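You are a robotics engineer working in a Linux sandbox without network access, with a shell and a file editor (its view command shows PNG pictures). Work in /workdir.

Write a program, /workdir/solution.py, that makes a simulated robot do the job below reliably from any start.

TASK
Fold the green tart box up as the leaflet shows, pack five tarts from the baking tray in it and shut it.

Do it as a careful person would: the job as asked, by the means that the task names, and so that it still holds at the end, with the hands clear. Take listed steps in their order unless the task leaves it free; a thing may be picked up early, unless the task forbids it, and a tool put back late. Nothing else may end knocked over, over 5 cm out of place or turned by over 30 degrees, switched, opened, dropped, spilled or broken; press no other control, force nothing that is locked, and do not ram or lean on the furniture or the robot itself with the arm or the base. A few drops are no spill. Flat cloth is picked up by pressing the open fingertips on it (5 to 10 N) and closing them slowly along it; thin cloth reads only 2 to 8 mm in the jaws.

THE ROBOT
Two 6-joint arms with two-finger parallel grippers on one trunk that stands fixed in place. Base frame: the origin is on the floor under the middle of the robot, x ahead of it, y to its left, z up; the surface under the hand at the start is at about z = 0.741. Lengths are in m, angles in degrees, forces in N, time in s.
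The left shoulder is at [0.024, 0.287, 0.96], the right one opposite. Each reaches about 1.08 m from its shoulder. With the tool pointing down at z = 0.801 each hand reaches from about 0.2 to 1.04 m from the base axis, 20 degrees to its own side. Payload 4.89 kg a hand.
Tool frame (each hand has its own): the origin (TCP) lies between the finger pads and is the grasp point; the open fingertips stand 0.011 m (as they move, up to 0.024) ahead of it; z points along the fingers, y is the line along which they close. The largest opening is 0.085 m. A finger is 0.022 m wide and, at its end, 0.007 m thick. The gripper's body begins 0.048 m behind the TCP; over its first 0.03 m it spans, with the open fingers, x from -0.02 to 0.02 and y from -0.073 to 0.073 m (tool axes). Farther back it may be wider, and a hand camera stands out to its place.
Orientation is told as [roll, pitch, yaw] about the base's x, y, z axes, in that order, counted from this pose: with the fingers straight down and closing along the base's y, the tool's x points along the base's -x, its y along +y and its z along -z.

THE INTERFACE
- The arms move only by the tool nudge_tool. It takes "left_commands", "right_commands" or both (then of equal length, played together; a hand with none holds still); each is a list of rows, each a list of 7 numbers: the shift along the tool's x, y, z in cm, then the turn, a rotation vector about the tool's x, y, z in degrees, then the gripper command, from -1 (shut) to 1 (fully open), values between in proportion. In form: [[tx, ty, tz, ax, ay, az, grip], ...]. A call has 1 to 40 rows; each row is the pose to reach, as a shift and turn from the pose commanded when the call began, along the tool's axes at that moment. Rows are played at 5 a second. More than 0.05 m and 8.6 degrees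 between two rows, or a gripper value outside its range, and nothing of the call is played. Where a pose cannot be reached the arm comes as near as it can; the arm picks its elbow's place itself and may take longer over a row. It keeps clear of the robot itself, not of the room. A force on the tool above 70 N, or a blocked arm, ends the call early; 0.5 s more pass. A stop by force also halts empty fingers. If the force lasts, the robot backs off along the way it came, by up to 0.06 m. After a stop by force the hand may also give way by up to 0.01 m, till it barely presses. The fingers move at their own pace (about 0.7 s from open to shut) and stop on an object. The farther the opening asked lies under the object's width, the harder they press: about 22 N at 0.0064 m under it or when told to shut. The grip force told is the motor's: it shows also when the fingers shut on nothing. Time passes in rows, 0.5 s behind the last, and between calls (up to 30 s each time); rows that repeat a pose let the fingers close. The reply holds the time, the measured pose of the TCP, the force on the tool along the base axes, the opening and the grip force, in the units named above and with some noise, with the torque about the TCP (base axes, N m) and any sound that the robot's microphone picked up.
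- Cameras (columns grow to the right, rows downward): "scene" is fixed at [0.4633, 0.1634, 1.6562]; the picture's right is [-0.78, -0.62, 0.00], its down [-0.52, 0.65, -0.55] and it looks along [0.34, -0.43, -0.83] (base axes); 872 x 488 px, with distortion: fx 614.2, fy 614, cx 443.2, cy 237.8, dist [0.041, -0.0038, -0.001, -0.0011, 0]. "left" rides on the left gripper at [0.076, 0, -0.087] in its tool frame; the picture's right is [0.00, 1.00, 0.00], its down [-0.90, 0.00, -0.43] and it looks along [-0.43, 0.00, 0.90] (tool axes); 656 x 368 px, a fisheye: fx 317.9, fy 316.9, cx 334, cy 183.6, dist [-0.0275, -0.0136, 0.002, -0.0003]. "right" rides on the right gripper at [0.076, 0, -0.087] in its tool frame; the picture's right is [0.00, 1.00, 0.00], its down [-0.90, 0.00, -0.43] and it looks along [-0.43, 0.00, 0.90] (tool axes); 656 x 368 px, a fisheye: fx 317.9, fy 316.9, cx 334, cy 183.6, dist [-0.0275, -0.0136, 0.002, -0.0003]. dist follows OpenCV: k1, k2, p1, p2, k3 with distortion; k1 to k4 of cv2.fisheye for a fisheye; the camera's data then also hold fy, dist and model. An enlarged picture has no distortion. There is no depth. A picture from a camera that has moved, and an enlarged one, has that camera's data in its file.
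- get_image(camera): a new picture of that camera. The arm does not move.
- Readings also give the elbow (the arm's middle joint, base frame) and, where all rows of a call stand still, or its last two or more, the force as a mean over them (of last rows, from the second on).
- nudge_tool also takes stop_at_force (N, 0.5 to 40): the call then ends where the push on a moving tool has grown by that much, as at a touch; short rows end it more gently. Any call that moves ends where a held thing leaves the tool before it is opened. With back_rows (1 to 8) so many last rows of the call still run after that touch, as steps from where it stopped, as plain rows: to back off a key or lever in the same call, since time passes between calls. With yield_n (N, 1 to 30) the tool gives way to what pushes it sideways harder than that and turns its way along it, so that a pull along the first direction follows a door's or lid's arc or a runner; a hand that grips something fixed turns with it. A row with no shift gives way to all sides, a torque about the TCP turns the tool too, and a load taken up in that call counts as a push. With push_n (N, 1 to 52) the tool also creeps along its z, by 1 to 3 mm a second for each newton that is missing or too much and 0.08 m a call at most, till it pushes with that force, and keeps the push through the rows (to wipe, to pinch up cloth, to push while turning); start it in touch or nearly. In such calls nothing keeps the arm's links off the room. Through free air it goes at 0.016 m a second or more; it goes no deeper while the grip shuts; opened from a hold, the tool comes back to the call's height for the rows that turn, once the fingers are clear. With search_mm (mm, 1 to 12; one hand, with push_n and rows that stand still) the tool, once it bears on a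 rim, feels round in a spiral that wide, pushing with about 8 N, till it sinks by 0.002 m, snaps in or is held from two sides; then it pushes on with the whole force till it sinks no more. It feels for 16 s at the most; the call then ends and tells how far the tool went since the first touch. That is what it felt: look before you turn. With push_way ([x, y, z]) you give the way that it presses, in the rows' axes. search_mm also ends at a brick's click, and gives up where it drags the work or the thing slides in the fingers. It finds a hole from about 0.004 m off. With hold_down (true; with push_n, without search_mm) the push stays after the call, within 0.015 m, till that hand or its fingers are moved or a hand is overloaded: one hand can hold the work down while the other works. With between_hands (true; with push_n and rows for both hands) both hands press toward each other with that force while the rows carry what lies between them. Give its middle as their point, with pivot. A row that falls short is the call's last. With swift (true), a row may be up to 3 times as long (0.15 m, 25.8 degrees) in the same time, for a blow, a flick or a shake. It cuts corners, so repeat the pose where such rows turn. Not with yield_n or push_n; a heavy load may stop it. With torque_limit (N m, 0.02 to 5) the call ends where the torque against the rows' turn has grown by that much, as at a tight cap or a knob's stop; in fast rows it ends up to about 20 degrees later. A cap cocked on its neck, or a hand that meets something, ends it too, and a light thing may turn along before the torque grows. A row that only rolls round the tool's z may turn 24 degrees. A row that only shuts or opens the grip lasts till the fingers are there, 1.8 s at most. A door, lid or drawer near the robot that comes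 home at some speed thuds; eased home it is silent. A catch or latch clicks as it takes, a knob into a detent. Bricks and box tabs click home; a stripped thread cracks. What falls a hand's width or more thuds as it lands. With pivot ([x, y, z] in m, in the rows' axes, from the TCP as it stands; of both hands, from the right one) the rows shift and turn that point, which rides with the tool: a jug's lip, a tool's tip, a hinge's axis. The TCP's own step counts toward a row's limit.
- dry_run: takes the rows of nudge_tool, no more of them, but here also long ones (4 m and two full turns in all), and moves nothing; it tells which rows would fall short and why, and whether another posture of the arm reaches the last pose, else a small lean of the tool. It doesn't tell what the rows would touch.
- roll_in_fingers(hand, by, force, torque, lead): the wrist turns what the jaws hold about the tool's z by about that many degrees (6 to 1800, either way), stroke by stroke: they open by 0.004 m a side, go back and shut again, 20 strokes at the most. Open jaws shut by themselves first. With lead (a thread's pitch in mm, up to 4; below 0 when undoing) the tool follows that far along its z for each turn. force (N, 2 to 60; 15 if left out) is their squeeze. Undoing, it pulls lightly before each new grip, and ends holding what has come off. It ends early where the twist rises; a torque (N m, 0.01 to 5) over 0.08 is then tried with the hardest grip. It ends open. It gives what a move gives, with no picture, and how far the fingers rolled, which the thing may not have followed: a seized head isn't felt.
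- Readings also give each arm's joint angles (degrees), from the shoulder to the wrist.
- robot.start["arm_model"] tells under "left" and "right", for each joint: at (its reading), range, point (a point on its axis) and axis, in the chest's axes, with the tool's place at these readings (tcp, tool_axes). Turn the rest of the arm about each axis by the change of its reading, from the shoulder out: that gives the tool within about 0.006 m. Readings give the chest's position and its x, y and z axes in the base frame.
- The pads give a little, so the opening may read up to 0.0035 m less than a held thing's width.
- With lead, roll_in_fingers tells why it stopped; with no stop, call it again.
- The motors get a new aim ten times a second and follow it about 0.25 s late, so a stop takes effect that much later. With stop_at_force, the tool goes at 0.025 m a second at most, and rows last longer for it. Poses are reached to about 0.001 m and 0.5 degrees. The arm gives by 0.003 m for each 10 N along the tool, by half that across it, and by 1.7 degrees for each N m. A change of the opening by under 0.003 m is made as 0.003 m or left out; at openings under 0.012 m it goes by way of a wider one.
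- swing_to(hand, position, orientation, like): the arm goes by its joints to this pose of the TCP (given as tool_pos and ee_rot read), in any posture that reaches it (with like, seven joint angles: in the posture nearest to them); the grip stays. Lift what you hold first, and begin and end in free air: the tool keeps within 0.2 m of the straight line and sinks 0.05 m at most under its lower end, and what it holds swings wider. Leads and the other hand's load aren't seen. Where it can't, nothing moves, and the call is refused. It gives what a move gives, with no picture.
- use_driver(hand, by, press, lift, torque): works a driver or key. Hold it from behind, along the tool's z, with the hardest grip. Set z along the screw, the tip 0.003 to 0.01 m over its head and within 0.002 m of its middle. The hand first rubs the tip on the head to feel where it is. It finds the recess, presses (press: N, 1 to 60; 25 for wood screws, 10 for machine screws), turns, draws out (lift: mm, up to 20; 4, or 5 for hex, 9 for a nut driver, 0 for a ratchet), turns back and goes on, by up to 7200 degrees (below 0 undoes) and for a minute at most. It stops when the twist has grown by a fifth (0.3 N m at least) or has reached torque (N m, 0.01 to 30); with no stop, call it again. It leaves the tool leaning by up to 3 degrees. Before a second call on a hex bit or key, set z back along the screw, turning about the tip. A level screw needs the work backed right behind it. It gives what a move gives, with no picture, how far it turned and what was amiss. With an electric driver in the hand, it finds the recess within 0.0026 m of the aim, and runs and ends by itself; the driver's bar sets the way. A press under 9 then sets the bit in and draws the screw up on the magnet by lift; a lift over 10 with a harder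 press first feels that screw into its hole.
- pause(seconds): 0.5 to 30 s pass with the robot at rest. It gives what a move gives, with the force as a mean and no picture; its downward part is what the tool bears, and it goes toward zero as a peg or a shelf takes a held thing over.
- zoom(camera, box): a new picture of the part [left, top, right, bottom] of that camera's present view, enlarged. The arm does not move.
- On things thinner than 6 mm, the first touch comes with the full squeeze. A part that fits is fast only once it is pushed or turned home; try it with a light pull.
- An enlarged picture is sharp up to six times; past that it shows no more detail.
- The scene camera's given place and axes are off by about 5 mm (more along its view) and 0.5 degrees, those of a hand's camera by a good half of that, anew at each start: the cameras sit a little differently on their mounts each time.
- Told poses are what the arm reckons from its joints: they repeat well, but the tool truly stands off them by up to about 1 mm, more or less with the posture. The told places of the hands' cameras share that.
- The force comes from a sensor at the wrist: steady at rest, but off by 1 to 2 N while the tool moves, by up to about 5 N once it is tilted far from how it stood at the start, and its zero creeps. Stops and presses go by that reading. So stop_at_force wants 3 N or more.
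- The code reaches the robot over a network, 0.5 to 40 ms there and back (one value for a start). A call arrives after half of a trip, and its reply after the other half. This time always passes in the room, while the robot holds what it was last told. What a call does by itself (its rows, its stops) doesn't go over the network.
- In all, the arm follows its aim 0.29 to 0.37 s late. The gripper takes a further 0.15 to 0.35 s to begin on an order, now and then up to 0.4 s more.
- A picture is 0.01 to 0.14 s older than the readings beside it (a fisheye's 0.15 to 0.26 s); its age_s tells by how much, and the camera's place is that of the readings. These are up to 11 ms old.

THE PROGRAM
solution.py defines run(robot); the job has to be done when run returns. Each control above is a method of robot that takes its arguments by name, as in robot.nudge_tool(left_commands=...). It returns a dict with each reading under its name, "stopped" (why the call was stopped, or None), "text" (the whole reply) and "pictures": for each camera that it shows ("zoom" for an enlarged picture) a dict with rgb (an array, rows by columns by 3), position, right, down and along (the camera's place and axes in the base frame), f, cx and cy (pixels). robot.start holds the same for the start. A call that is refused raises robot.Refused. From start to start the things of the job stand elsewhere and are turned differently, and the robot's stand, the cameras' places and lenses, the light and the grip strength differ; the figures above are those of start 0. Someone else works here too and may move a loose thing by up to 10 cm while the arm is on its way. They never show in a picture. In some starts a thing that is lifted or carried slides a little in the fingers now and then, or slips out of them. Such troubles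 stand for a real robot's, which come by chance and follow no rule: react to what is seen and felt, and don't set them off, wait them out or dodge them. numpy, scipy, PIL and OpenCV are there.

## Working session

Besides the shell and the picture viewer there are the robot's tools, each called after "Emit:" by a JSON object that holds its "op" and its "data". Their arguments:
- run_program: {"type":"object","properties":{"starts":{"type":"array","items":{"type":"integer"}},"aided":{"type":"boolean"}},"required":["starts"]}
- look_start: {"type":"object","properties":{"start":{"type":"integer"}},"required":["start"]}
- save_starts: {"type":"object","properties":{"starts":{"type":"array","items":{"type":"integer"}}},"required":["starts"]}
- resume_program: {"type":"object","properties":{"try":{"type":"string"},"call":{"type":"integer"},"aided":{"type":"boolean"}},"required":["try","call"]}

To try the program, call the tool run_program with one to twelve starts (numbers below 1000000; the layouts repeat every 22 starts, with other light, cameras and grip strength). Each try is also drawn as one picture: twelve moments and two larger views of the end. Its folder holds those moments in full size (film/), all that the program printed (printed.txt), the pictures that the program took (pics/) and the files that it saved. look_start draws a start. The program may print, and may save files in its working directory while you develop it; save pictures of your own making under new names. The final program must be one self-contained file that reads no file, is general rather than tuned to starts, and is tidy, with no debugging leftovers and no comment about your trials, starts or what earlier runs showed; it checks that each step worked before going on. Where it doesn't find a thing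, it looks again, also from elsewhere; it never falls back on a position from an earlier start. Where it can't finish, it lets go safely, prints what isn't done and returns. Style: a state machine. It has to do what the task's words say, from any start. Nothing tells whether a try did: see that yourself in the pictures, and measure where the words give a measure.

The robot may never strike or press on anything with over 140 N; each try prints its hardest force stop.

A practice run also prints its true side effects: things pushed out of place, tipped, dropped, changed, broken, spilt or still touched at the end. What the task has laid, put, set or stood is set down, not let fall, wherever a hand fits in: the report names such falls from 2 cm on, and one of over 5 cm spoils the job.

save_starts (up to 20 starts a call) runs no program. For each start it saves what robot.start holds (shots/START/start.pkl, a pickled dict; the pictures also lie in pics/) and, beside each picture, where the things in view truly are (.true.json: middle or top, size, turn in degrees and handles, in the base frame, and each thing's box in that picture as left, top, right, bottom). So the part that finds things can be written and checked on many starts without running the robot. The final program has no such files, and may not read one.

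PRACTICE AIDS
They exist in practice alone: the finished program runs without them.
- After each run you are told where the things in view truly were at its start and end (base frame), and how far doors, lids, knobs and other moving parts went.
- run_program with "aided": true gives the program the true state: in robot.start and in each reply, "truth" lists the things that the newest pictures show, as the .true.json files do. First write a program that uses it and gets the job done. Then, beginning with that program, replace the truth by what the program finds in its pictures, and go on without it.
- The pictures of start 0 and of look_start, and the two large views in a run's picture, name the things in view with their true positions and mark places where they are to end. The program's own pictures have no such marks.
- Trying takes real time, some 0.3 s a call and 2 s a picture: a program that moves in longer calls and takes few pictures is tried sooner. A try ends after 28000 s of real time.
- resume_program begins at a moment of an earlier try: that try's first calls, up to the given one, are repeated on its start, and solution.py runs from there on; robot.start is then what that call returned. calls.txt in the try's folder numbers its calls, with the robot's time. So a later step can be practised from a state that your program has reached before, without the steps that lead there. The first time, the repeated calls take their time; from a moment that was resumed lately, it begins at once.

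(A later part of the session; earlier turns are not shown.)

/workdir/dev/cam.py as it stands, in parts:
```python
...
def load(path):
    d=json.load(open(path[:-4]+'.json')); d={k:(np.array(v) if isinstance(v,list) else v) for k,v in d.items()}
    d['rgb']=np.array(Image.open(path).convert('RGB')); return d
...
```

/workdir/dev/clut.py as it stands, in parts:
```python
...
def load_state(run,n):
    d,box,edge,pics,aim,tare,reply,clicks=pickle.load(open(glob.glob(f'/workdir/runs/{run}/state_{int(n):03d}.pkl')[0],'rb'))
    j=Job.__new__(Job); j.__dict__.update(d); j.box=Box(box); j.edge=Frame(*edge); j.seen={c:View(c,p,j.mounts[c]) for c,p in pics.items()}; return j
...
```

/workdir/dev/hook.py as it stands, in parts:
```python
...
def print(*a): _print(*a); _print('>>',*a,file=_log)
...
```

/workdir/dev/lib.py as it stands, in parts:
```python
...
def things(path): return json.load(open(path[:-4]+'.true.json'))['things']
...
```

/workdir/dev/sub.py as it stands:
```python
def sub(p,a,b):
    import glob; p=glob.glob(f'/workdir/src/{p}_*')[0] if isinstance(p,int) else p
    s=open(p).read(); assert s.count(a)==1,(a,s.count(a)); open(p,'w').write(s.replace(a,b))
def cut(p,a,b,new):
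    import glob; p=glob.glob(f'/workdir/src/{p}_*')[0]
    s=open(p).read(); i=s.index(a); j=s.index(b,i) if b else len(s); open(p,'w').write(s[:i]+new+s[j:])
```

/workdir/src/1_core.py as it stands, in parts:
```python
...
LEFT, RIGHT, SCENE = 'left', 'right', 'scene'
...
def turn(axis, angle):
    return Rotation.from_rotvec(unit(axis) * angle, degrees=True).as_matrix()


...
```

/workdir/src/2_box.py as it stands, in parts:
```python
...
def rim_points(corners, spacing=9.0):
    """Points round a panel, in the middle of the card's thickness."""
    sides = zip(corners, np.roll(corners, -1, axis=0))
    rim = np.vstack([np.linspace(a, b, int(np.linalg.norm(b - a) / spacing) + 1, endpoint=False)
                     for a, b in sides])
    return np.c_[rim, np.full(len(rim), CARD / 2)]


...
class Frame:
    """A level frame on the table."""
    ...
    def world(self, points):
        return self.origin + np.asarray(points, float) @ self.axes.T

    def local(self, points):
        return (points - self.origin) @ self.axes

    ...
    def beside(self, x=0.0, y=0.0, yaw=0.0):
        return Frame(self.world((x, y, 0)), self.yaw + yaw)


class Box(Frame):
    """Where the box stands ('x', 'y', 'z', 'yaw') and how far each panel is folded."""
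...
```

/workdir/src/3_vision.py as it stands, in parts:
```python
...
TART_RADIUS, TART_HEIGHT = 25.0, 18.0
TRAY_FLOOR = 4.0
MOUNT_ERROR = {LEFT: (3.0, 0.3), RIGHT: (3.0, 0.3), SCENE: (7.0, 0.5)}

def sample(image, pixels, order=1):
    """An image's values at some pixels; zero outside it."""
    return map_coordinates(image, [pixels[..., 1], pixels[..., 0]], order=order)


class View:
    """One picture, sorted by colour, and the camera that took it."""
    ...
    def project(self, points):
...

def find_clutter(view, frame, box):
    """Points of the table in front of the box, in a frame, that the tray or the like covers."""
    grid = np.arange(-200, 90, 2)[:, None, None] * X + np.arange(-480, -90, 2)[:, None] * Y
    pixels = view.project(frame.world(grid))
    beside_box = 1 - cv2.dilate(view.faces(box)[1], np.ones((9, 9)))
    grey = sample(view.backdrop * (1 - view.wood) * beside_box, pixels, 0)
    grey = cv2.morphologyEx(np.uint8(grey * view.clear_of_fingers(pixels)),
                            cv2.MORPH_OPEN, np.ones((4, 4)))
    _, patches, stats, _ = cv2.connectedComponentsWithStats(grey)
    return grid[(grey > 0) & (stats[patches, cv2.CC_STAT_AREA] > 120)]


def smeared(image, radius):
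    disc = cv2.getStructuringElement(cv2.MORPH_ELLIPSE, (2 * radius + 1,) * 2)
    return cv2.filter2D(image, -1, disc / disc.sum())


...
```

```bash
cd /workdir && cat dev/hook.py dev/build.sh dev/s.sh dev/l.sh dev/look.py dev/clut.py dev/sub.py
```

```text
# ================= development hook (not part of the final program)
import pickle, os, sys, traceback, time as _t
np.set_printoptions(precision=1, suppress=True, linewidth=200)
_AB={'right side':'near side','left side':'far side','right front ear':'near front ear','left front ear':'far front ear','right back ear':'near back ear','left back ear':'far back ear','right lid wing':'near wing','left lid wing':'far wing','lid flap':'flap'}
_SH={'near side':'NS','far side':'FS','near front ear':'NF','far front ear':'FF','near back ear':'NB','far back ear':'FB','front wall':'FW','wall top':'WT','inner wall':'IW','back wall':'BW','lid':'LID','near wing':'NW','far wing':'FWG','flap':'FL'}
_PIV={'near side':(86.5,0),'far side':(-86.5,0),'front wall':(0,-91.5),'back wall':(0,91.5)}
_log=open('log.txt','w',buffering=1); _print=print
def print(*a): _print(*a); _print('>>',*a,file=_log)
def log(*a): _print(*a,file=_log)
def agreement(box,views): return sum(np.exp(-(view.edges(box, 6)[2] / 2.5) ** 2).sum() for view in views)
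class _Spy:
    def __init__(s,r,n=0): s._r=r; s.n=n; s.start=r.start; s.Refused=r.Refused; s.A={}; s.pose=None; s.job=None; s.tarts=[]; s.tilt=0; s.eat(r.start)
    def eat(s,r):
        T=r.get('truth') or []; P=[];Q=[]; b=None; ch=[]
        for t in T:
            k=t['name'][15:]; k=_AB.get(k,k)
            if 'now' in t:
                if abs(t['now']-s.A.get(k,0))>=1.5: ch.append('%s%.0f'%(_SH[k],t['now']))
                s.A[k]=t['now']
            if k in _PIV: P.append(_PIV[k]);Q.append(t['pivot'][:2])
            if t['name']=='green tart box': b=t; P.append((0,0));Q.append(t['centre'][:2])
        tt=[t for t in T if t['name']=='tart']
        if tt: s.tarts=1000*np.array([t['centre'] for t in tt])
        if b:
            P=np.array(P,float);Q=1000*np.array(Q); yaw=b['yaw']; s.tilt=b['tilt']
            if len(P)>3:
                a=(P-P.mean(0))@[1,1j];q=(Q-Q.mean(0))@[1,1j]; yaw=np.degrees(np.angle((q*a.conj()).sum()))
            s.pose=Frame(np.r_[Q.mean(0)-turn(Z,yaw)[:2,:2]@P.mean(0),1000*b['centre'][2]-1.5],yaw%360)
        return ch
    def __getattr__(s,k):
        f=getattr(s._r,k)
        def call(**kw):
            s.n+=1; r=f(**kw); ch=s.eat(r); j=s.job
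            fr=[x for x in traceback.extract_stack()[:-1] if hasattr(Job,x.name) and x.name not in('run','enter','view','firmly')]
            o='%d %s:%d'%(s.n,fr[-1].name,fr[-1].lineno) if fr else str(s.n)
            if k=='nudge_tool' and j and j.box:
                h=Hands.__new__(Hands); h.reply=r; h.tare=j.hands.tare; B=s.pose or j.box
                for hand in (LEFT,RIGHT):
                    if hand+'_commands' in kw: o+=' %s(%.1f %.1f %.1f)w%.1f/%.1f F(%.0f %.0f %.0f)'%(hand[0].upper(),*B.local(h.tip(hand))[:2],h.tip(hand)[2]-j.box['z'],h.pose(hand).opening,h.squeeze(hand),*(h.force(hand)@B.axes))
                if s.pose: o+=' d(%.0f %.0f %.0f t%d)'%(*j.box.local(B.origin)[:2],wrapped(B.yaw-j.box.yaw),s.tilt)
            if k!='get_image' or ch: log(o,*ch,(lambda t:'TOUCH' if 'as was asked' in t else 'SLIP' if 'held thing' in t else t)(r.get('stopped') or ''),r.get('heard') or '')
            return r
        return call
def _patch(cls,name):
    def deco(new):
        old=getattr(cls,name); setattr(cls,name,lambda self,*a,**k: new(old,self,*a,**k))
    return deco
@_patch(Hands,'fell_short')
def _(old,self,hand,d):
    if d>8: print('SHORT',self.robot.n,hand,'%.0f'%d)
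    log('SHORT',hand,self.pose(hand).at-self.aim[hand].at,self.reply[hand+'_joint angles'],[l for l in self.reply['text'].split('\n') if not l.startswith(('left','right','chest','clock'))]); return old(self,hand,d)
@_patch(Hands,'play')
def _(old,self,paths,**k):
    if TRACE and any(TRACE in (x.line or '') for x in traceback.extract_stack()[:-2]):
        for i in range(0,len(list(paths.values())[0]),2):
            r=old(self,{h:p[i:i+2] for h,p in paths.items()},**k)
            if r: return r
        return None
    return old(self,paths,**k)
@_patch(Bench,'look')
def _(old,self,*a,**k):
    s=self.robot; before=dict(self.box.values)
    try: return old(self,*a,**k)
    finally:
        pickle.dump((before,self.box.values,self.mounts,dict(s.A),s.pose and (*s.pose.origin,s.pose.yaw),[list(v) for v in a],{q:list(v) for q,v in k.items()}),open('look_%03d.pkl'%s.n,'wb'))
        o='  LOOK %d (%.0f %.0f %.1f)'%(s.n,*self.box.origin[:2],self.box.yaw)
        if s.pose: o+=' err(%.1f %.1f %.1f|%.1f)'%(*s.pose.local(self.box.origin),wrapped(self.box.yaw-s.pose.yaw))
        V=[self.seen[LEFT],self.seen[RIGHT]]; M=np.sum([v.cover(self.box) for v in V],axis=0)
        o+=' w%.1f%% ag%.0f/%d'%(100*M[1]/(1+M[0]),agreement(self.box,V),sum(len(v.outline(self.box)[0]) for v in V))
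        log(o,*['%s%.0f'%(_SH[n],self.box[n])+('/%.0f'%s.A[n] if n in s.A else '') for n in _SH if (abs(self.box[n]-s.A[n])>3 if n in s.A else self.box[n])])
class _Halt(BaseException): pass
def _mark(self,tag):
    d={k:v for k,v in self.__dict__.items() if k not in('robot','hands','box','edge','seen')}
    H=self.hands
    pickle.dump((d,self.box and self.box.values,self.edge and (self.edge.origin,self.edge.yaw),{c:v.picture for c,v in self.seen.items()},{h:tuple(p) for h,p in H.aim.items()},H.tare,{k:v for k,v in H.reply.items() if k!='pictures'},H.clicks),open('state_%03d.pkl'%self.robot.n,'wb'))
    log('=====',tag,self.robot.n,'t=%.0f'%H.reply['clock'],*['%s%.0f'%(_SH[n],v) for n,v in self.robot.A.items() if abs(v)>0.9])
@_patch(Job,'enter')
def _(old,self,state):
    _mark(self,state)
    if state==STOP: raise _Halt
    return old(self,state)
def run(robot):
    spy=_Spy(robot,RESUME[1] if RESUME else 0); t0=_t.time()
    if RESUME:
        d,box,edge,pics,aim,tare,reply,clicks=pickle.load(open('/workdir/runs/%s/state_%03d.pkl'%RESUME,'rb'))
        spy.start=reply; job=Job(spy); state={'fold_lid':'raise_back_wall'}.get(d['to_do'][0],d['to_do'][0]); job.__dict__.update(d); job.box=Box(box); job.edge=Frame(*edge)
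        job.to_do=list(Job.STATES)[list(Job.STATES).index(state):]; job.setbacks=Counter()
        job.seen={c:View(c,p,job.mounts[c]) for c,p in pics.items()}; job.hands.aim={h:Pose(*p) for h,p in aim.items()}; job.hands.tare=tare; job.hands.clicks=clicks
    else: job=Job(spy)
    spy.job=job
    if TRIES: job.TRIES=TRIES
    try: job.run()
    except _Halt: pass
    _mark(job,'end'); print('calls',spy.n,'real %.0f'%(_t.time()-t0),*['%s%.0f'%(_SH[n],v) for n,v in spy.A.items() if abs(v)>0.9])
#!/bin/bash
# usage: [EXTRA=file] [TRACE=..] dev/build.sh [STOP_STATE|-] [TRIES|0] [RUN CALL]
cd /workdir; cat src/[1-9]_*.py dev/hook.py $EXTRA > solution.py
echo "STOP='$1'; TRIES=${2:-0}" >> solution.py
if [ -n "$3" ]; then echo "RESUME=('$3',$4)" >> solution.py; else echo "RESUME=None" >> solution.py; fi
echo "TRACE=\"$TRACE\"" >> solution.py
python3 -m py_compile solution.py
#!/bin/bash
# s.sh RUN... : one-screen summary
for r in "$@"; do for d in /workdir/runs/$r*; do echo "## $(basename $d)"; python3 - $d/log.txt <<'P'
import sys,re
prev=set()
for l in open(sys.argv[1]):
    if l.startswith('====='):
        w=l.split(); print(' ',w[2],w[1],*[a for a in w[4:] if a not in prev],end=';'); prev=set(w[4:])
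    elif l.startswith('>>') and 'calls' not in l: print('\n',l.strip())
    elif 'LOOK' in l and 'err(' in l:
        e=[abs(float(x)) for x in re.split('[ |]',re.search(r'err\((.*?)\)',l).group(1))]; w=float(re.search(r' w([\d.]+)%',l).group(1))
        if max(e[:2])>3 or e[3]>1.2 or w>3.3: print('\n',l.strip()[:150])
print()
P
done; done
#!/bin/bash
# l.sh RUN FROMCALL [TOCALL] : compact log
awk -v a=$2 -v b=${3:-99999} '{n=($1 ~ /^[0-9]+$/)?$1:n} n>=a && n<=b' /workdir/runs/$1*/log.txt | grep -v -E '^[0-9]+ (park|hover|hold|let_go):.*t0\) *(TOUCH|SLIP)? *$' | sed -E 's/ d\(-?[01] -?[01] -?0 t0\)//; s/w0\.0\/[0-9.]+//; s/ +$//; s/-0 /0 /g'
# usage: look.py RUN CALL [fit]  -> overlay of the look that ended at CALL
exec(open('/workdir/dev/lib.py').read())
import os
def load_look(run,n):
    run=glob.glob(f'/workdir/runs/{run}*')[0]
    before,after,mounts,A,pose,a,k=pickle.load(open(f'{run}/look_{n:03d}.pkl','rb'))
    cams=(LEFT,RIGHT)
    calls=[l for l in open(run+'/calls.txt') if l.split() and l.split()[0].rstrip(':').isdigit()]
    idx=[int(l.split()[0].rstrip(':')) for l in calls if 'get_image' in l or 'zoom' in l]
    files=[f for f in sorted(glob.glob(run+'/pics/*.png')) if not os.path.basename(f).startswith('000')]
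    views=[]
    for c in cams:
        f=[f for f,i in zip(files,idx) if i<=n and f.endswith(c+'.png')][-1]
        views.append(View(c,load(f),mounts[c]))
    return Box(before),Box(after),views,A,pose,k
if __name__=='__main__':
    ims=[]
    for n in sys.argv[2:]:
        before,after,views,A,pose,k=load_look(sys.argv[1],int(n))
        ims+=[draw(v,after) for v in views]
    tile(ims,3 if len(ims)!=4 and len(ims)>2 else 2,656)
exec(open('/workdir/dev/lib.py').read())
def load_state(run,n):
    d,box,edge,pics,aim,tare,reply,clicks=pickle.load(open(glob.glob(f'/workdir/runs/{run}/state_{int(n):03d}.pkl')[0],'rb'))
    j=Job.__new__(Job); j.__dict__.update(d); j.box=Box(box); j.edge=Frame(*edge); j.seen={c:View(c,p,j.mounts[c]) for c,p in pics.items()}; return j
if __name__=='__main__':
    ims=[]
    for a in sys.argv[1:]:
        j=load_state(*a.split('/')); lane=j.lane(); v=j.seen[LEFT]; C=find_clutter(v,lane,j.box); im=draw(v,j.box)
        for p in v.project(lane.world(C)): cv2.circle(im,(int(2*p[0]),int(2*p[1])),1,(255,0,255),-1)
        print(a,j.box.origin,j.workplace().origin,j.edge.yaw); ims.append(im)
    tile(ims,2,656)
def sub(p,a,b):
    import glob; p=glob.glob(f'/workdir/src/{p}_*')[0] if isinstance(p,int) else p
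    s=open(p).read(); assert s.count(a)==1,(a,s.count(a)); open(p,'w').write(s.replace(a,b))
def cut(p,a,b,new):
    import glob; p=glob.glob(f'/workdir/src/{p}_*')[0]
    s=open(p).read(); i=s.index(a); j=s.index(b,i) if b else len(s); open(p,'w').write(s[:i]+new+s[j:])
```

```bash
cd /workdir && cat dev/lib.py dev/mont.py; ls runs | tail -12; ls shots | tr '\n' ' '; dev/s.sh 063 064; nproc
```

```text
import glob,json,pickle,time,sys
exec(''.join(open(f).read() for f in sorted(glob.glob('/workdir/src/[1-9]_*.py'))))
sys.path.insert(0,'/workdir/dev')
from cam import load
from PIL import Image
np.set_printoptions(precision=2,suppress=True,linewidth=200)
def things(path): return json.load(open(path[:-4]+'.true.json'))['things']
def draw(v,box,scale=2,extra=()):
    im=cv2.resize(np.array(v.picture['rgb']),None,fx=scale,fy=scale,interpolation=cv2.INTER_CUBIC)
    S=lambda p: np.int32(((np.asarray(p)+0.5)*scale-0.5)*16)
    if box is not None:
        for r in v.faces(box)[0]: cv2.polylines(im,[S(r)],True,(255,255,255),1,cv2.LINE_AA,4)
        i,n,o=v.edges(box,3); P=np.vstack(v.faces(box)[0])[i]
        for p,e in zip(P,o): cv2.circle(im,tuple(map(int,S(p))),24,(255,0,0) if abs(e)>1 else (0,0,255),-1,cv2.LINE_AA,4)
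    for r in extra: cv2.polylines(im,[S(v.project(np.array(r)))],False,(255,0,255),1,cv2.LINE_AA,4)
    return im
def tile(ims,cols,w):
    h=int(w*368/656); ims=[cv2.resize(i,(w,h),interpolation=cv2.INTER_AREA) for i in ims]
    while len(ims)%cols: ims.append(ims[0]*0)
    Image.fromarray(np.vstack([np.hstack(ims[i:i+cols]) for i in range(0,len(ims),cols)])).save('/tmp/m.png')
import sys, numpy as np
from PIL import Image, ImageDraw
def mont(files, out, cols=2, w=None):
    ims=[Image.open(f).convert('RGB') for f in files]
    w=w or ims[0].width; h=int(ims[0].height*w/ims[0].width)
    rows=(len(ims)+cols-1)//cols
    M=Image.new('RGB',(cols*w,rows*h))
    for i,(im,f) in enumerate(zip(ims,files)):
        im=im.resize((w,h),Image.LANCZOS); ImageDraw.Draw(im).text((3,3),f.split('/')[-1],fill=(255,255,0))
        M.paste(im,(i%cols*w,i//cols*h))
    M.save(out)
if __name__=='__main__':
    mont(sys.argv[3:],'/tmp/m.png',int(sys.argv[1]),int(sys.argv[2]))
059_start17
060_start17
061_start17
062_start17
063_start0
063_start11
063_start2
063_start8
064_start0
064_start14
064_start16
064_start2
0 1 10 11 12 13 14 15 16 17 18 19 2 3 4 5 6 7 8 9 ## 063_start0
  0 survey;  18 raise_sides;  79 fold_back_ears NS85 NF-31 NB-31 FS88 FF-24 FB-24;
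## 063_start11
  0 survey;  18 raise_sides;  77 fold_back_ears NB-29 NS84 NF-29 FS87 FB-21 FF-21;
## 063_start2
  0 survey;  18 raise_sides;  78 fold_back_ears NS85 NF-29 NB-29 FS88 FF-21 FB-21;
 >> SHORT 88 left 72

 >> fold_back_ears: the left hand fell 72 mm short of its aim

 >> SHORT 92 left 72

 >> fold_back_ears: the left hand fell 72 mm short of its aim

 >> Not done: fold back ears, fold front ears, raise front wall, roll front wall, raise back wall, fold wings, fold flap, pack tarts, shut lid
  94 end NS89 FS87;
## 063_start8
  0 survey;  18 raise_sides;  79 fold_back_ears NB-32 NS85 NF-32 FB-26 FS89 FF-26;
## 064_start0
  0 survey;  18 raise_sides;  67 fold_back_ears NS84 NF-30 NB-30 FS88 FF-23 FB-22;  86 fold_front_ears NS81 NB81 FS81 FF-22 FB80;  104 raise_front_wall NS78 NF81 FS79 FF85;  129 roll_front_wall NS81 FW44 IW1;  171 raise_back_wall NS90 NF90 FW90 WT85 IW94 FS90 FF90;  203 fold_wings NS89 WT84 NB85 IW95 BW38 FS89 LID7 FB85;
 >> fold_wings: the far wing stands at 60 degrees
  237 fold_wings NB83 BW29 NW96 LID17 FB83 FWG60;
 LOOK 240 (624 -230 196.2) err(-3.3 -1.4 0.4|-0.6) w1.2% ag233/306 FS93/89 WT59/84 IW100/95 NW92/96
  273 fold_flap NB84 BW34 LID13 FB84 FWG94;  285 pack_tarts NB83 BW29 LID15 FB83 FL55;  375 shut_lid;
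 LOOK 379 (693 -223 182.4) err(-0.2 -1.0 0.4|-0.0) w3.8% ag182/362 NB80/83 WT38/84 IW100/95 LID18/15 FL49/55

 >> shut_lid: the box is not seen
  384 shut_lid;
 LOOK 388 (693 -223 182.4) err(-0.1 -1.3 0.4|0.0) w4.1% ag186/359 NB80/83 WT38/84 IW100/95 FL50/55

 >> shut_lid: the box is not seen

 >> Not done: shut lid
  390 end;
## 064_start14
  0 survey;  18 raise_sides;
 LOOK 28 (684 -298 167.5) err(28.0 3.7 -0.1|6.5) w2.0% ag105/383

 >> raise_sides: the box has moved
  36 raise_sides;
 >> SHORT 45 left 63

 >> raise_sides: the left hand fell 63 mm short of its aim

 >> Not done: raise sides, fold back ears, fold front ears, raise front wall, roll front wall, raise back wall, fold wings, fold flap, pack tarts, shut lid
  47 end;
## 064_start16
  0 survey;  18 raise_sides;
 >> SHORT 46 left 69

 >> raise_sides: the left hand fell 69 mm short of its aim

 >> SHORT 49 left 66

 >> raise_sides: the left hand fell 66 mm short of its aim

 >> Not done: raise sides, fold back ears, fold front ears, raise front wall, roll front wall, raise back wall, fold wings, fold flap, pack tarts, shut lid
  51 end;
## 064_start2
  0 survey;  18 raise_sides;  78 fold_back_ears NS85 NF-28 NB-28 FS88 FF-25 FB-25;  97 fold_front_ears NS81 NB81 FS80 FB80;  115 raise_front_wall NS78 NF81 FF84;  140 roll_front_wall NS80 FW45 IW1;
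 >> roll_front_wall: a move was stopped: stopped in row 6 (right hand): the force on the tool passed its limit at 70 N (the readings are from after the stop); the commanded pose is now the measured one
  192 roll_front_wall NS89 NF86 FW46 FS89 FF86;
 >> roll_front_wall: a move was stopped: stopped in row 19 (right hand): the force on the tool passed its limit at 70 N (the readings are from after the stop); the commanded pose is now the measured one

 >> Not done: roll front wall, raise back wall, fold wings, fold flap, pack tarts, shut lid
  212 end NS90 NF90 FW90 WT80 IW99 FS90 FF90;
2
```

```bash
cd /workdir && python3 dev/clut.py 064_start14/18 064_start16/18 064_start2/140 064_start0/18
```

```text
064_start14/18 [ 829.24 -178.6   744.39] [ 670.59 -313.29  744.39] 175.0
064_start16/18 [ 740.16 -173.16  742.19] [ 667.3  -313.32  742.19] 173.0
064_start2/140 [ 652.01 -347.46  731.89] [ 656.85 -232.33  731.89] 174.0
064_start0/18 [ 732.33 -328.18  740.89] [ 700.14 -327.3   740.89] 182.0
```

View /tmp/m.png

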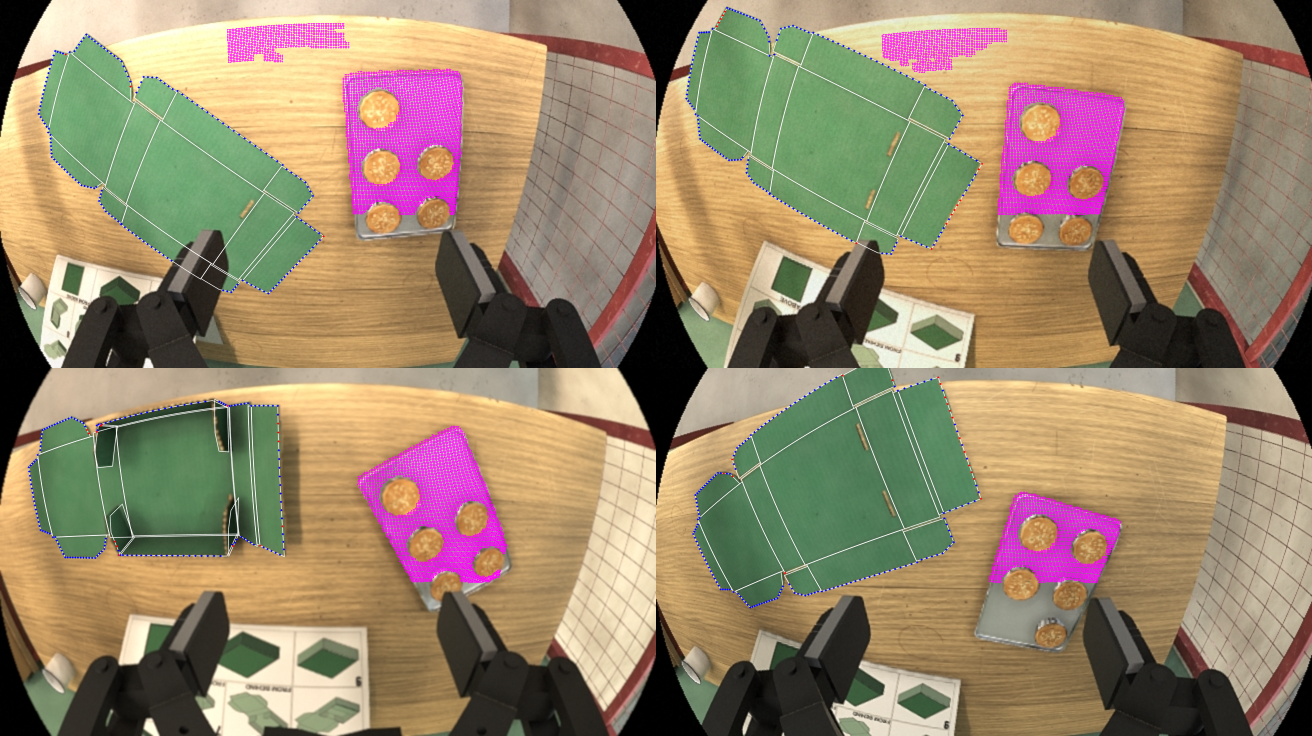

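```bash
cd /workdir && cat > /tmp/t.py <<'E'
exec(open('/workdir/dev/clut.py').read().split("if __name__")[0])
for a,pts in (('064_start14/18',[(290,40),(290,100),(410,135),(440,100),(300,300),(560,200),(300,5)]),('064_start16/18',[(290,45),(290,100),(410,150),(440,120),(400,300),(300,5)]),('064_start2/140',[(330,60),(440,100),(450,270),(300,10)]),('064_start0/18',[(400,60),(370,250),(400,330),(400,10)])):
    j=load_state(*a.split('/')); v=j.seen[LEFT]; rgb=cv2.blur(np.array(v.picture['rgb']),(7,7))
    print(a,'usual',np.median(v.warmth[v.warmth>0.2]))
    for x,y in pts: print('  ',(x,y),rgb[y,x],'%.2f %.1f'%(cv2.blur(v.warmth,(7,7))[y,x],cv2.blur(v.green,(7,7))[y,x]))
E
python3 /tmp/t.py; python3 dev/mont.py 5 330 $(for i in 0 1 2 3 4 5 6 7 8 9 10 11 12 13 14 15 16 17 18 19; do echo shots/$i/pics/000_left.png; done)
```

```text
064_start14/18 usual 0.29558858
   (290, 40) [254 245 180] 0.16 -8.1
   (290, 100) [249 216 150] 0.24 -32.2
   (410, 135) [191 183 170] 0.06 -8.3
   (440, 100) [209 199 185] 0.06 -9.9
   (300, 300) [191 149  95] 0.31 -41.9
   (560, 200) [133 125 116] 0.07 -8.6
   (300, 5) [245 224 203] 0.09 -21.7
064_start16/18 usual 0.32638213
   (290, 45) [230 215 160] 0.17 -14.6
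   (290, 100) [120 151 100] 0.08 30.0
   (410, 150) [174 162 139] 0.11 -12.0
   (440, 120) [177 165 142] 0.10 -12.0
   (400, 300) [149 113  69] 0.34 -35.7
   (300, 5) [194 174 148] 0.13 -20.4
064_start2/140 usual 0.29722768
   (330, 60) [226 181 121] 0.28 -45.2
   (440, 100) [195 192 179] 0.04 -2.3
   (450, 270) [54 49 39] 0.13 -5.0
   (300, 10) [192 177 156] 0.10 -15.1
064_start0/18 usual 0.27070358
   (400, 60) [206 169 115] 0.27 -36.7
   (370, 250) [152 153 140] 0.04 1.7
   (400, 330) [138 113  75] 0.27 -24.8
   (400, 10) [173 166 151] 0.07 -7.4
```

View /tmp/m.png

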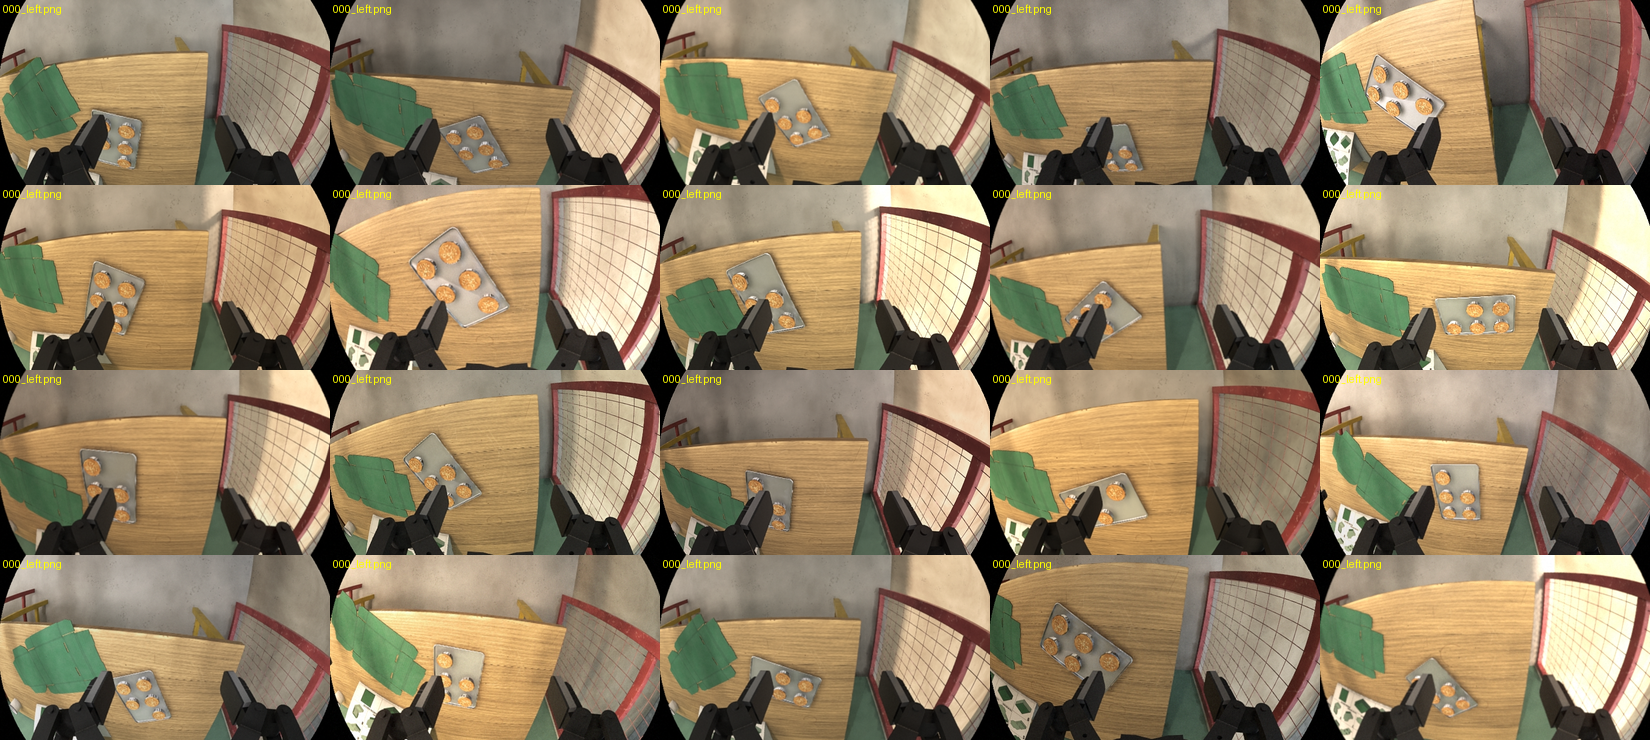

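```bash
cd /workdir && dev/l.sh 064_start2 176 212 | cut -c1-170; echo; dev/l.sh 064_start0 129 171 | cut -c1-170
```

```text
177 hover:668 R(0.3 28.8 100.3)w40.0/0.1 F(0 1 1) d(-1 1 0 t1)
  LOOK 179 (659 -194 173.6) err(1.5 -1.6 -1.6|0.0) w1.0% ag221/316 FS76/80 FF80/84 FB88/80 FW51/43 WT-7/0 IW-2/1
180 bear_down:677 R(2.1 28.7 18.0)w40.0/0.0 F(1 0 -0) d(-2 2 0 t1)
181 bear_down:678 R(1.8 27.9 9.9)w40.0/0.1 F(0 1 0) d(-2 2 0 t0) FW47 TOUCH
182 bear_down:681 R(0.7 27.9 9.0)w42.4/8.4 F(5 -1 30) d(-2 2 0 t0)
  LOOK 184 (659 -197 173.6) err(1.4 -0.3 0.4|0.2) w1.0% ag180/297 FF80/84 FB88/80 FW51/47 WT-6/-0
185 straighten_sides:1029 L(-119.6 -50.6 35.0) F(-2 0 -1)
186 straighten_sides:1030 L(-107.4 -48.7 36.1) F(0 0 -0) d(1 1 1 t0) FF86 FS89 stopped in row 6 (right hand): the force on the tool passed its limit at 70 N (the readings
>> roll_front_wall: a move was stopped: stopped in row 6 (right hand): the force on the tool passed its limit at 70 N (the readings are from after the stop); the commande
  LOOK 192 (658 -197 175.0) err(0.3 -1.1 -0.6|0.0) w0.3% ag344/383 FF80/86 FB88/80
===== roll_front_wall 192 t=380 NS89 NF86 FW46 NB81 IW1 FS89 FF86 FB80
  LOOK 195 (658 -196 175.0) err(0.7 -1.7 -0.6|0.1) w1.0% ag193/283 FF80/86 FB88/80
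196 bear_down:677 R(0.7 28.7 18.2)w40.0/0.0 F(0 0 0) d(-1 2 0 t0)
197 bear_down:678 R(0.9 28.5 9.6)w40.0/0.0 F(0 0 1) d(-1 2 0 t0) TOUCH
198 bear_down:681 R(-0.2 28.7 9.2)w42.8/8.7 F(6 -1 31) d(-1 2 0 t0)
  LOOK 200 (658 -196 175.0) err(0.3 -1.8 0.4|0.1) w0.9% ag169/280 FF80/86 FB88/80
201 straighten_sides:1029 L(-119.9 -52.4 34.7) F(-2 0 -0) d(-1 2 0 t0)
202 straighten_sides:1030 L(-124.0 -48.5 115.7) F(0 0 -1) d(2 1 1 t0)
203 straighten_sides:1029 L(112.1 -53.4 36.3) F(0 0 -0) d(2 1 1 t0)
204 straighten_sides:1030 L(118.6 -51.0 114.6) F(0 0 -1) d(-3 2 0 t0)
205 roll_front_wall:992 L(-2.6 -212.5 79.7) F(0 -1 1) d(-3 2 0 t0)
206 roll_front_wall:1000 L(-4.4 -72.5 85.0) F(0 -3 3) d(-3 2 0 t0) IW13 WT33 FW90 NF90
207 roll_front_wall:1000 L(-4.2 -60.6 24.6) F(2 4 5) d(-3 2 0 t0) IW59 WT98 FF90 NS90
208 roll_front_wall:1002 L(-4.7 -58.1 15.3) F(2 7 11) d(-3 2 0 t0)
209 roll_front_wall:1003 L(-4.1 -71.0 17.8) F(2 -1 1) d(-3 -4 0 t0) IW101 WT78 stopped in row 19 (right hand): the force on the tool passed its limit at 70 N (the reading
>> roll_front_wall: a move was stopped: stopped in row 19 (right hand): the force on the tool passed its limit at 70 N (the readings are from after the stop); the command
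210 let_go:757 L(20.2 -62.8 83.8) F(2 -1 0) d(-3 -4 0 t0) FS90
>> Not done: roll front wall, raise back wall, fold wings, fold flap, pack tarts, shut lid
===== end 212 t=438 NS90 NF90 FW90 WT80 NB81 IW99 FS90 FF90 FB80
>> calls 212 real 536 NS90 NF90 FW90 WT80 NB81 IW99 FS90 FF90 FB80

  LOOK 132 (709 -336 185.3) err(0.4 -1.7 -0.6|-0.2) w0.9% ag219/290 FF88/85 FB84/80
133 take_side:727 R(91.3 32.9 61.9)w50.3/0.0 F(-1 1 0) d(0 2 0 t0)
134 take_side:728 R(89.0 17.8 20.5)w50.3/0.0 F(0 1 1) d(0 2 0 t0)
135 clasp:734 R(87.7 16.1 17.3)w2.7/16.9 F(0 1 1) d(1 2 0 t0) NS87 NF83
136 carry:745 R(87.3 16.5 20.3)w2.7/16.7 F(1 0 -0) d(2 -109 -3 t1)
137 carry:747 R(87.6 17.7 21.6)w35.9/0.1 F(1 0 0) d(0 3 0 t0)
138 carry:748 R(87.8 17.6 81.5)w35.9/0.1 F(1 0 0) d(0 3 0 t0)
  LOOK 141 (697 -226 181.7) err(-0.4 -0.8 -0.6|-0.3) w0.1% ag337/379 FF88/84 FB84/80
  LOOK 144 (696 -225 181.6) err(0.2 -1.2 -0.6|-0.0) w1.0% ag198/286 FF88/84 FB84/80 WT-3/-0
145 bear_down:677 R(0.2 28.6 18.3)w40.6/0.0 F(1 1 1)
146 bear_down:678 R(1.1 28.4 9.8)w40.6/0.1 F(0 -1 2) TOUCH
147 bear_down:681 R(-0.0 28.6 9.1)w43.7/9.6 F(4 -3 36)
  LOOK 149 (696 -225 181.6) err(0.5 -1.3 0.4|-0.0) w1.1% ag165/267 FF88/84 FB84/80
150 straighten_sides:1029 L(-120.5 -51.1 34.8) F(0 -1 0) d(-1 2 0 t0)
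151 straighten_sides:1030 L(-124.0 -48.3 114.8) F(0 0 -0) d(1 1 1 t0) FS88
152 straighten_sides:1029 L(112.0 -53.5 35.3) F(0 0 -0) d(1 1 1 t0)
153 straighten_sides:1030 L(116.7 -53.0 114.8) F(0 0 -1) d(-2 2 0 t0) NS90 NF87
154 roll_front_wall:992 L(-5.9 -212.6 79.3) F(-1 0 0) d(-2 2 0 t0)
155 roll_front_wall:1000 L(-5.3 -71.9 85.2) F(0 -2 3) d(-2 2 0 t0) IW13 WT33 FW90 NF90 FS87
156 roll_front_wall:1000 L(-5.0 -60.3 24.5) F(1 4 3) d(-2 2 0 t0) IW59 WT98 FF91 FS90
157 roll_front_wall:1002 L(-5.3 -57.8 16.1) F(1 8 9) d(-2 2 0 t0)
158 roll_front_wall:1003 L(-4.4 -72.5 18.7) F(-1 3 -1) d(-1 -7 2 t0) IW105 WT75 TOUCH
159 roll_front_wall:1005 L(-6.6 -39.3 113.1) F(0 1 -0) d(-1 -5 2 t0) WT78 IW101
160 roll_front_wall:1008 L(-7.8 -75.2 122.4) F(0 0 -0) d(-1 -5 2 t0)
  LOOK 162 (696 -219 183.3) err(0.4 -1.1 0.4|-0.1) w1.0% ag75/189 NF80/90 FB84/80 WT68/78
163 roll_front_wall:1011 L(-5.9 -89.1 67.3) F(0 0 -0)
164 roll_front_wall:1012 L(-5.8 -89.3 57.0) F(1 0 2) WT80 IW99 TOUCH click, click
165 roll_front_wall:1014 L(-6.2 -88.7 55.7) F(3 0 14) WT85 IW94
166 roll_front_wall:1017 L(-6.1 -89.8 97.0) F(1 0 0) d(-1 2 0 t0)
167 roll_front_wall:1018 R(2.5 31.2 52.5)w46.0/1.3 F(0 -1 0) d(0 5 0 t0) SLIP
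168 roll_front_wall:1018 R(0.6 31.2 78.9)w40.2/0.1 F(1 0 0) d(0 5 0 t0)
  LOOK 171 (696 -223 183.4) err(0.1 -1.0 -0.6|-0.6) w0.1% ag335/379 FB84/80 WT68/85 IW100/94
===== raise_back_wall 171 t=386 NS90 NF90 FW90 WT85 NB81 IW94 FS90 FF90 FB80
```

```bash
cd /workdir && cat > /tmp/e.py <<'E'
exec(open('/workdir/dev/sub.py').read())
cut(3,'def find_clutter(','def smeared(','''def find_tray(views, edge, box):
    """The frame of the tray, a grey rectangle on the wood; None unless half of its rim shows."""
    step, border = 4, 38
    lane = edge.beside(y=edge.local(box.origin)[1])
    grid = lane.world(np.arange(-600, 90, step)[:, None, None] * X
                      + np.arange(-760, 0, step)[:, None] * Y + TRAY_FLOOR * Z)
    maps = []
    for view in views:
        pixels = view.project(grid)
        maps.append(np.where(sample(view.backdrop, pixels, 0), sample(view.warmth, pixels), np.nan))
    maps = np.array(maps)

    def warmth_at(point):
        x, y = border + np.int32(np.round(point[:2] / step))
        return maps[:, x:x - 2 * border, y:y - 2 * border]

    best = []
    for yaw in range(0, 180, 3):
        inner, outer = (TRAY_RIM * (1 + gap / TRAY) @ turn(Z, yaw).T for gap in (-6, 6))
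        score = np.mean([np.nan_to_num((warmth_at(b) - warmth_at(a)) / 0.1 - 0.3).clip(0, 1).max(axis=0)
                         for a, b in zip(inner, outer)], axis=0)
        best.append((score.max(), yaw, np.unravel_index(score.argmax(), score.shape)))
    score, yaw, (x, y) = max(best)
    find_tray.score = score
    return Frame(grid[x + border, y + border], lane.yaw + yaw) if score > 0.0 else None


''')
sub(3,'TRAY_FLOOR = 4.0\n','''TRAY, TRAY_FLOOR = np.array([75.0, 117.5, 5.0]), 4.0     # half of the tray's size; its floor
TRAY_RIM = rim_points(TRAY[:2] * [(-1, -1), (1, -1), (1, 1), (-1, 1)], 16)
''')
E
python3 /tmp/e.py; cat > dev/t_tray.py <<'E'
exec(open('/workdir/dev/clut.py').read().split("if __name__")[0])
for s in range(20):
    f=f'/workdir/shots/{s}/pics/000_left.png'; T=things(f)+things(f.replace('left','scene'))
    tr=[t for t in T if 'tray' in t['name']][0]; b=[t for t in T if t['name']=='green tart box'][0]
    c=1000*np.array(b['centre']); box=Box(dict(x=c[0],y=c[1],z=c[2]-1.5,yaw=b['yaw'])); edge=Frame((595,c[1],c[2]-1.5),180)
    t0=time.time(); F=find_tray([View(LEFT,load(f),np.zeros(6))],edge,box)
    print(s,'%.2f'%find_tray.score,(F.origin-1000*np.array(tr['centre']))[:2].round(),round((F.yaw-tr['yaw']+90)%180-90),edge.local(1000*np.array(tr['centre']))[:2].round(),'%.1fs'%(time.time()-t0),end=' | ' if s%2==0 else '\n')
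for r in ('064_start0','064_start2','064_start14','064_start16','063_start8','063_start11'):
    print(r,end=' ')
    for f in sorted(glob.glob(f'/workdir/runs/{r}/state_*.pkl'))[1:]:
        j=load_state(r,f[-7:-4]); F=find_tray([j.seen[LEFT]],j.edge,j.box)
        print('%.2f(%.0f %.0f %.0f)'%(find_tray.score,*F.origin[:2],F.yaw%180),end=' ')
    print()
E
python3 dev/t_tray.py
```

```text
Traceback (most recent call last):
  File "/workdir/dev/t_tray.py", line 4, in <module>
    tr=[t for t in T if 'tray' in t['name']][0]; b=[t for t in T if t['name']=='green tart box'][0]
       ~~~~~~~~~~~~~~~~~~~~~~~~~~~~~~~~~~~~~^^^
IndexError: list index out of range
```

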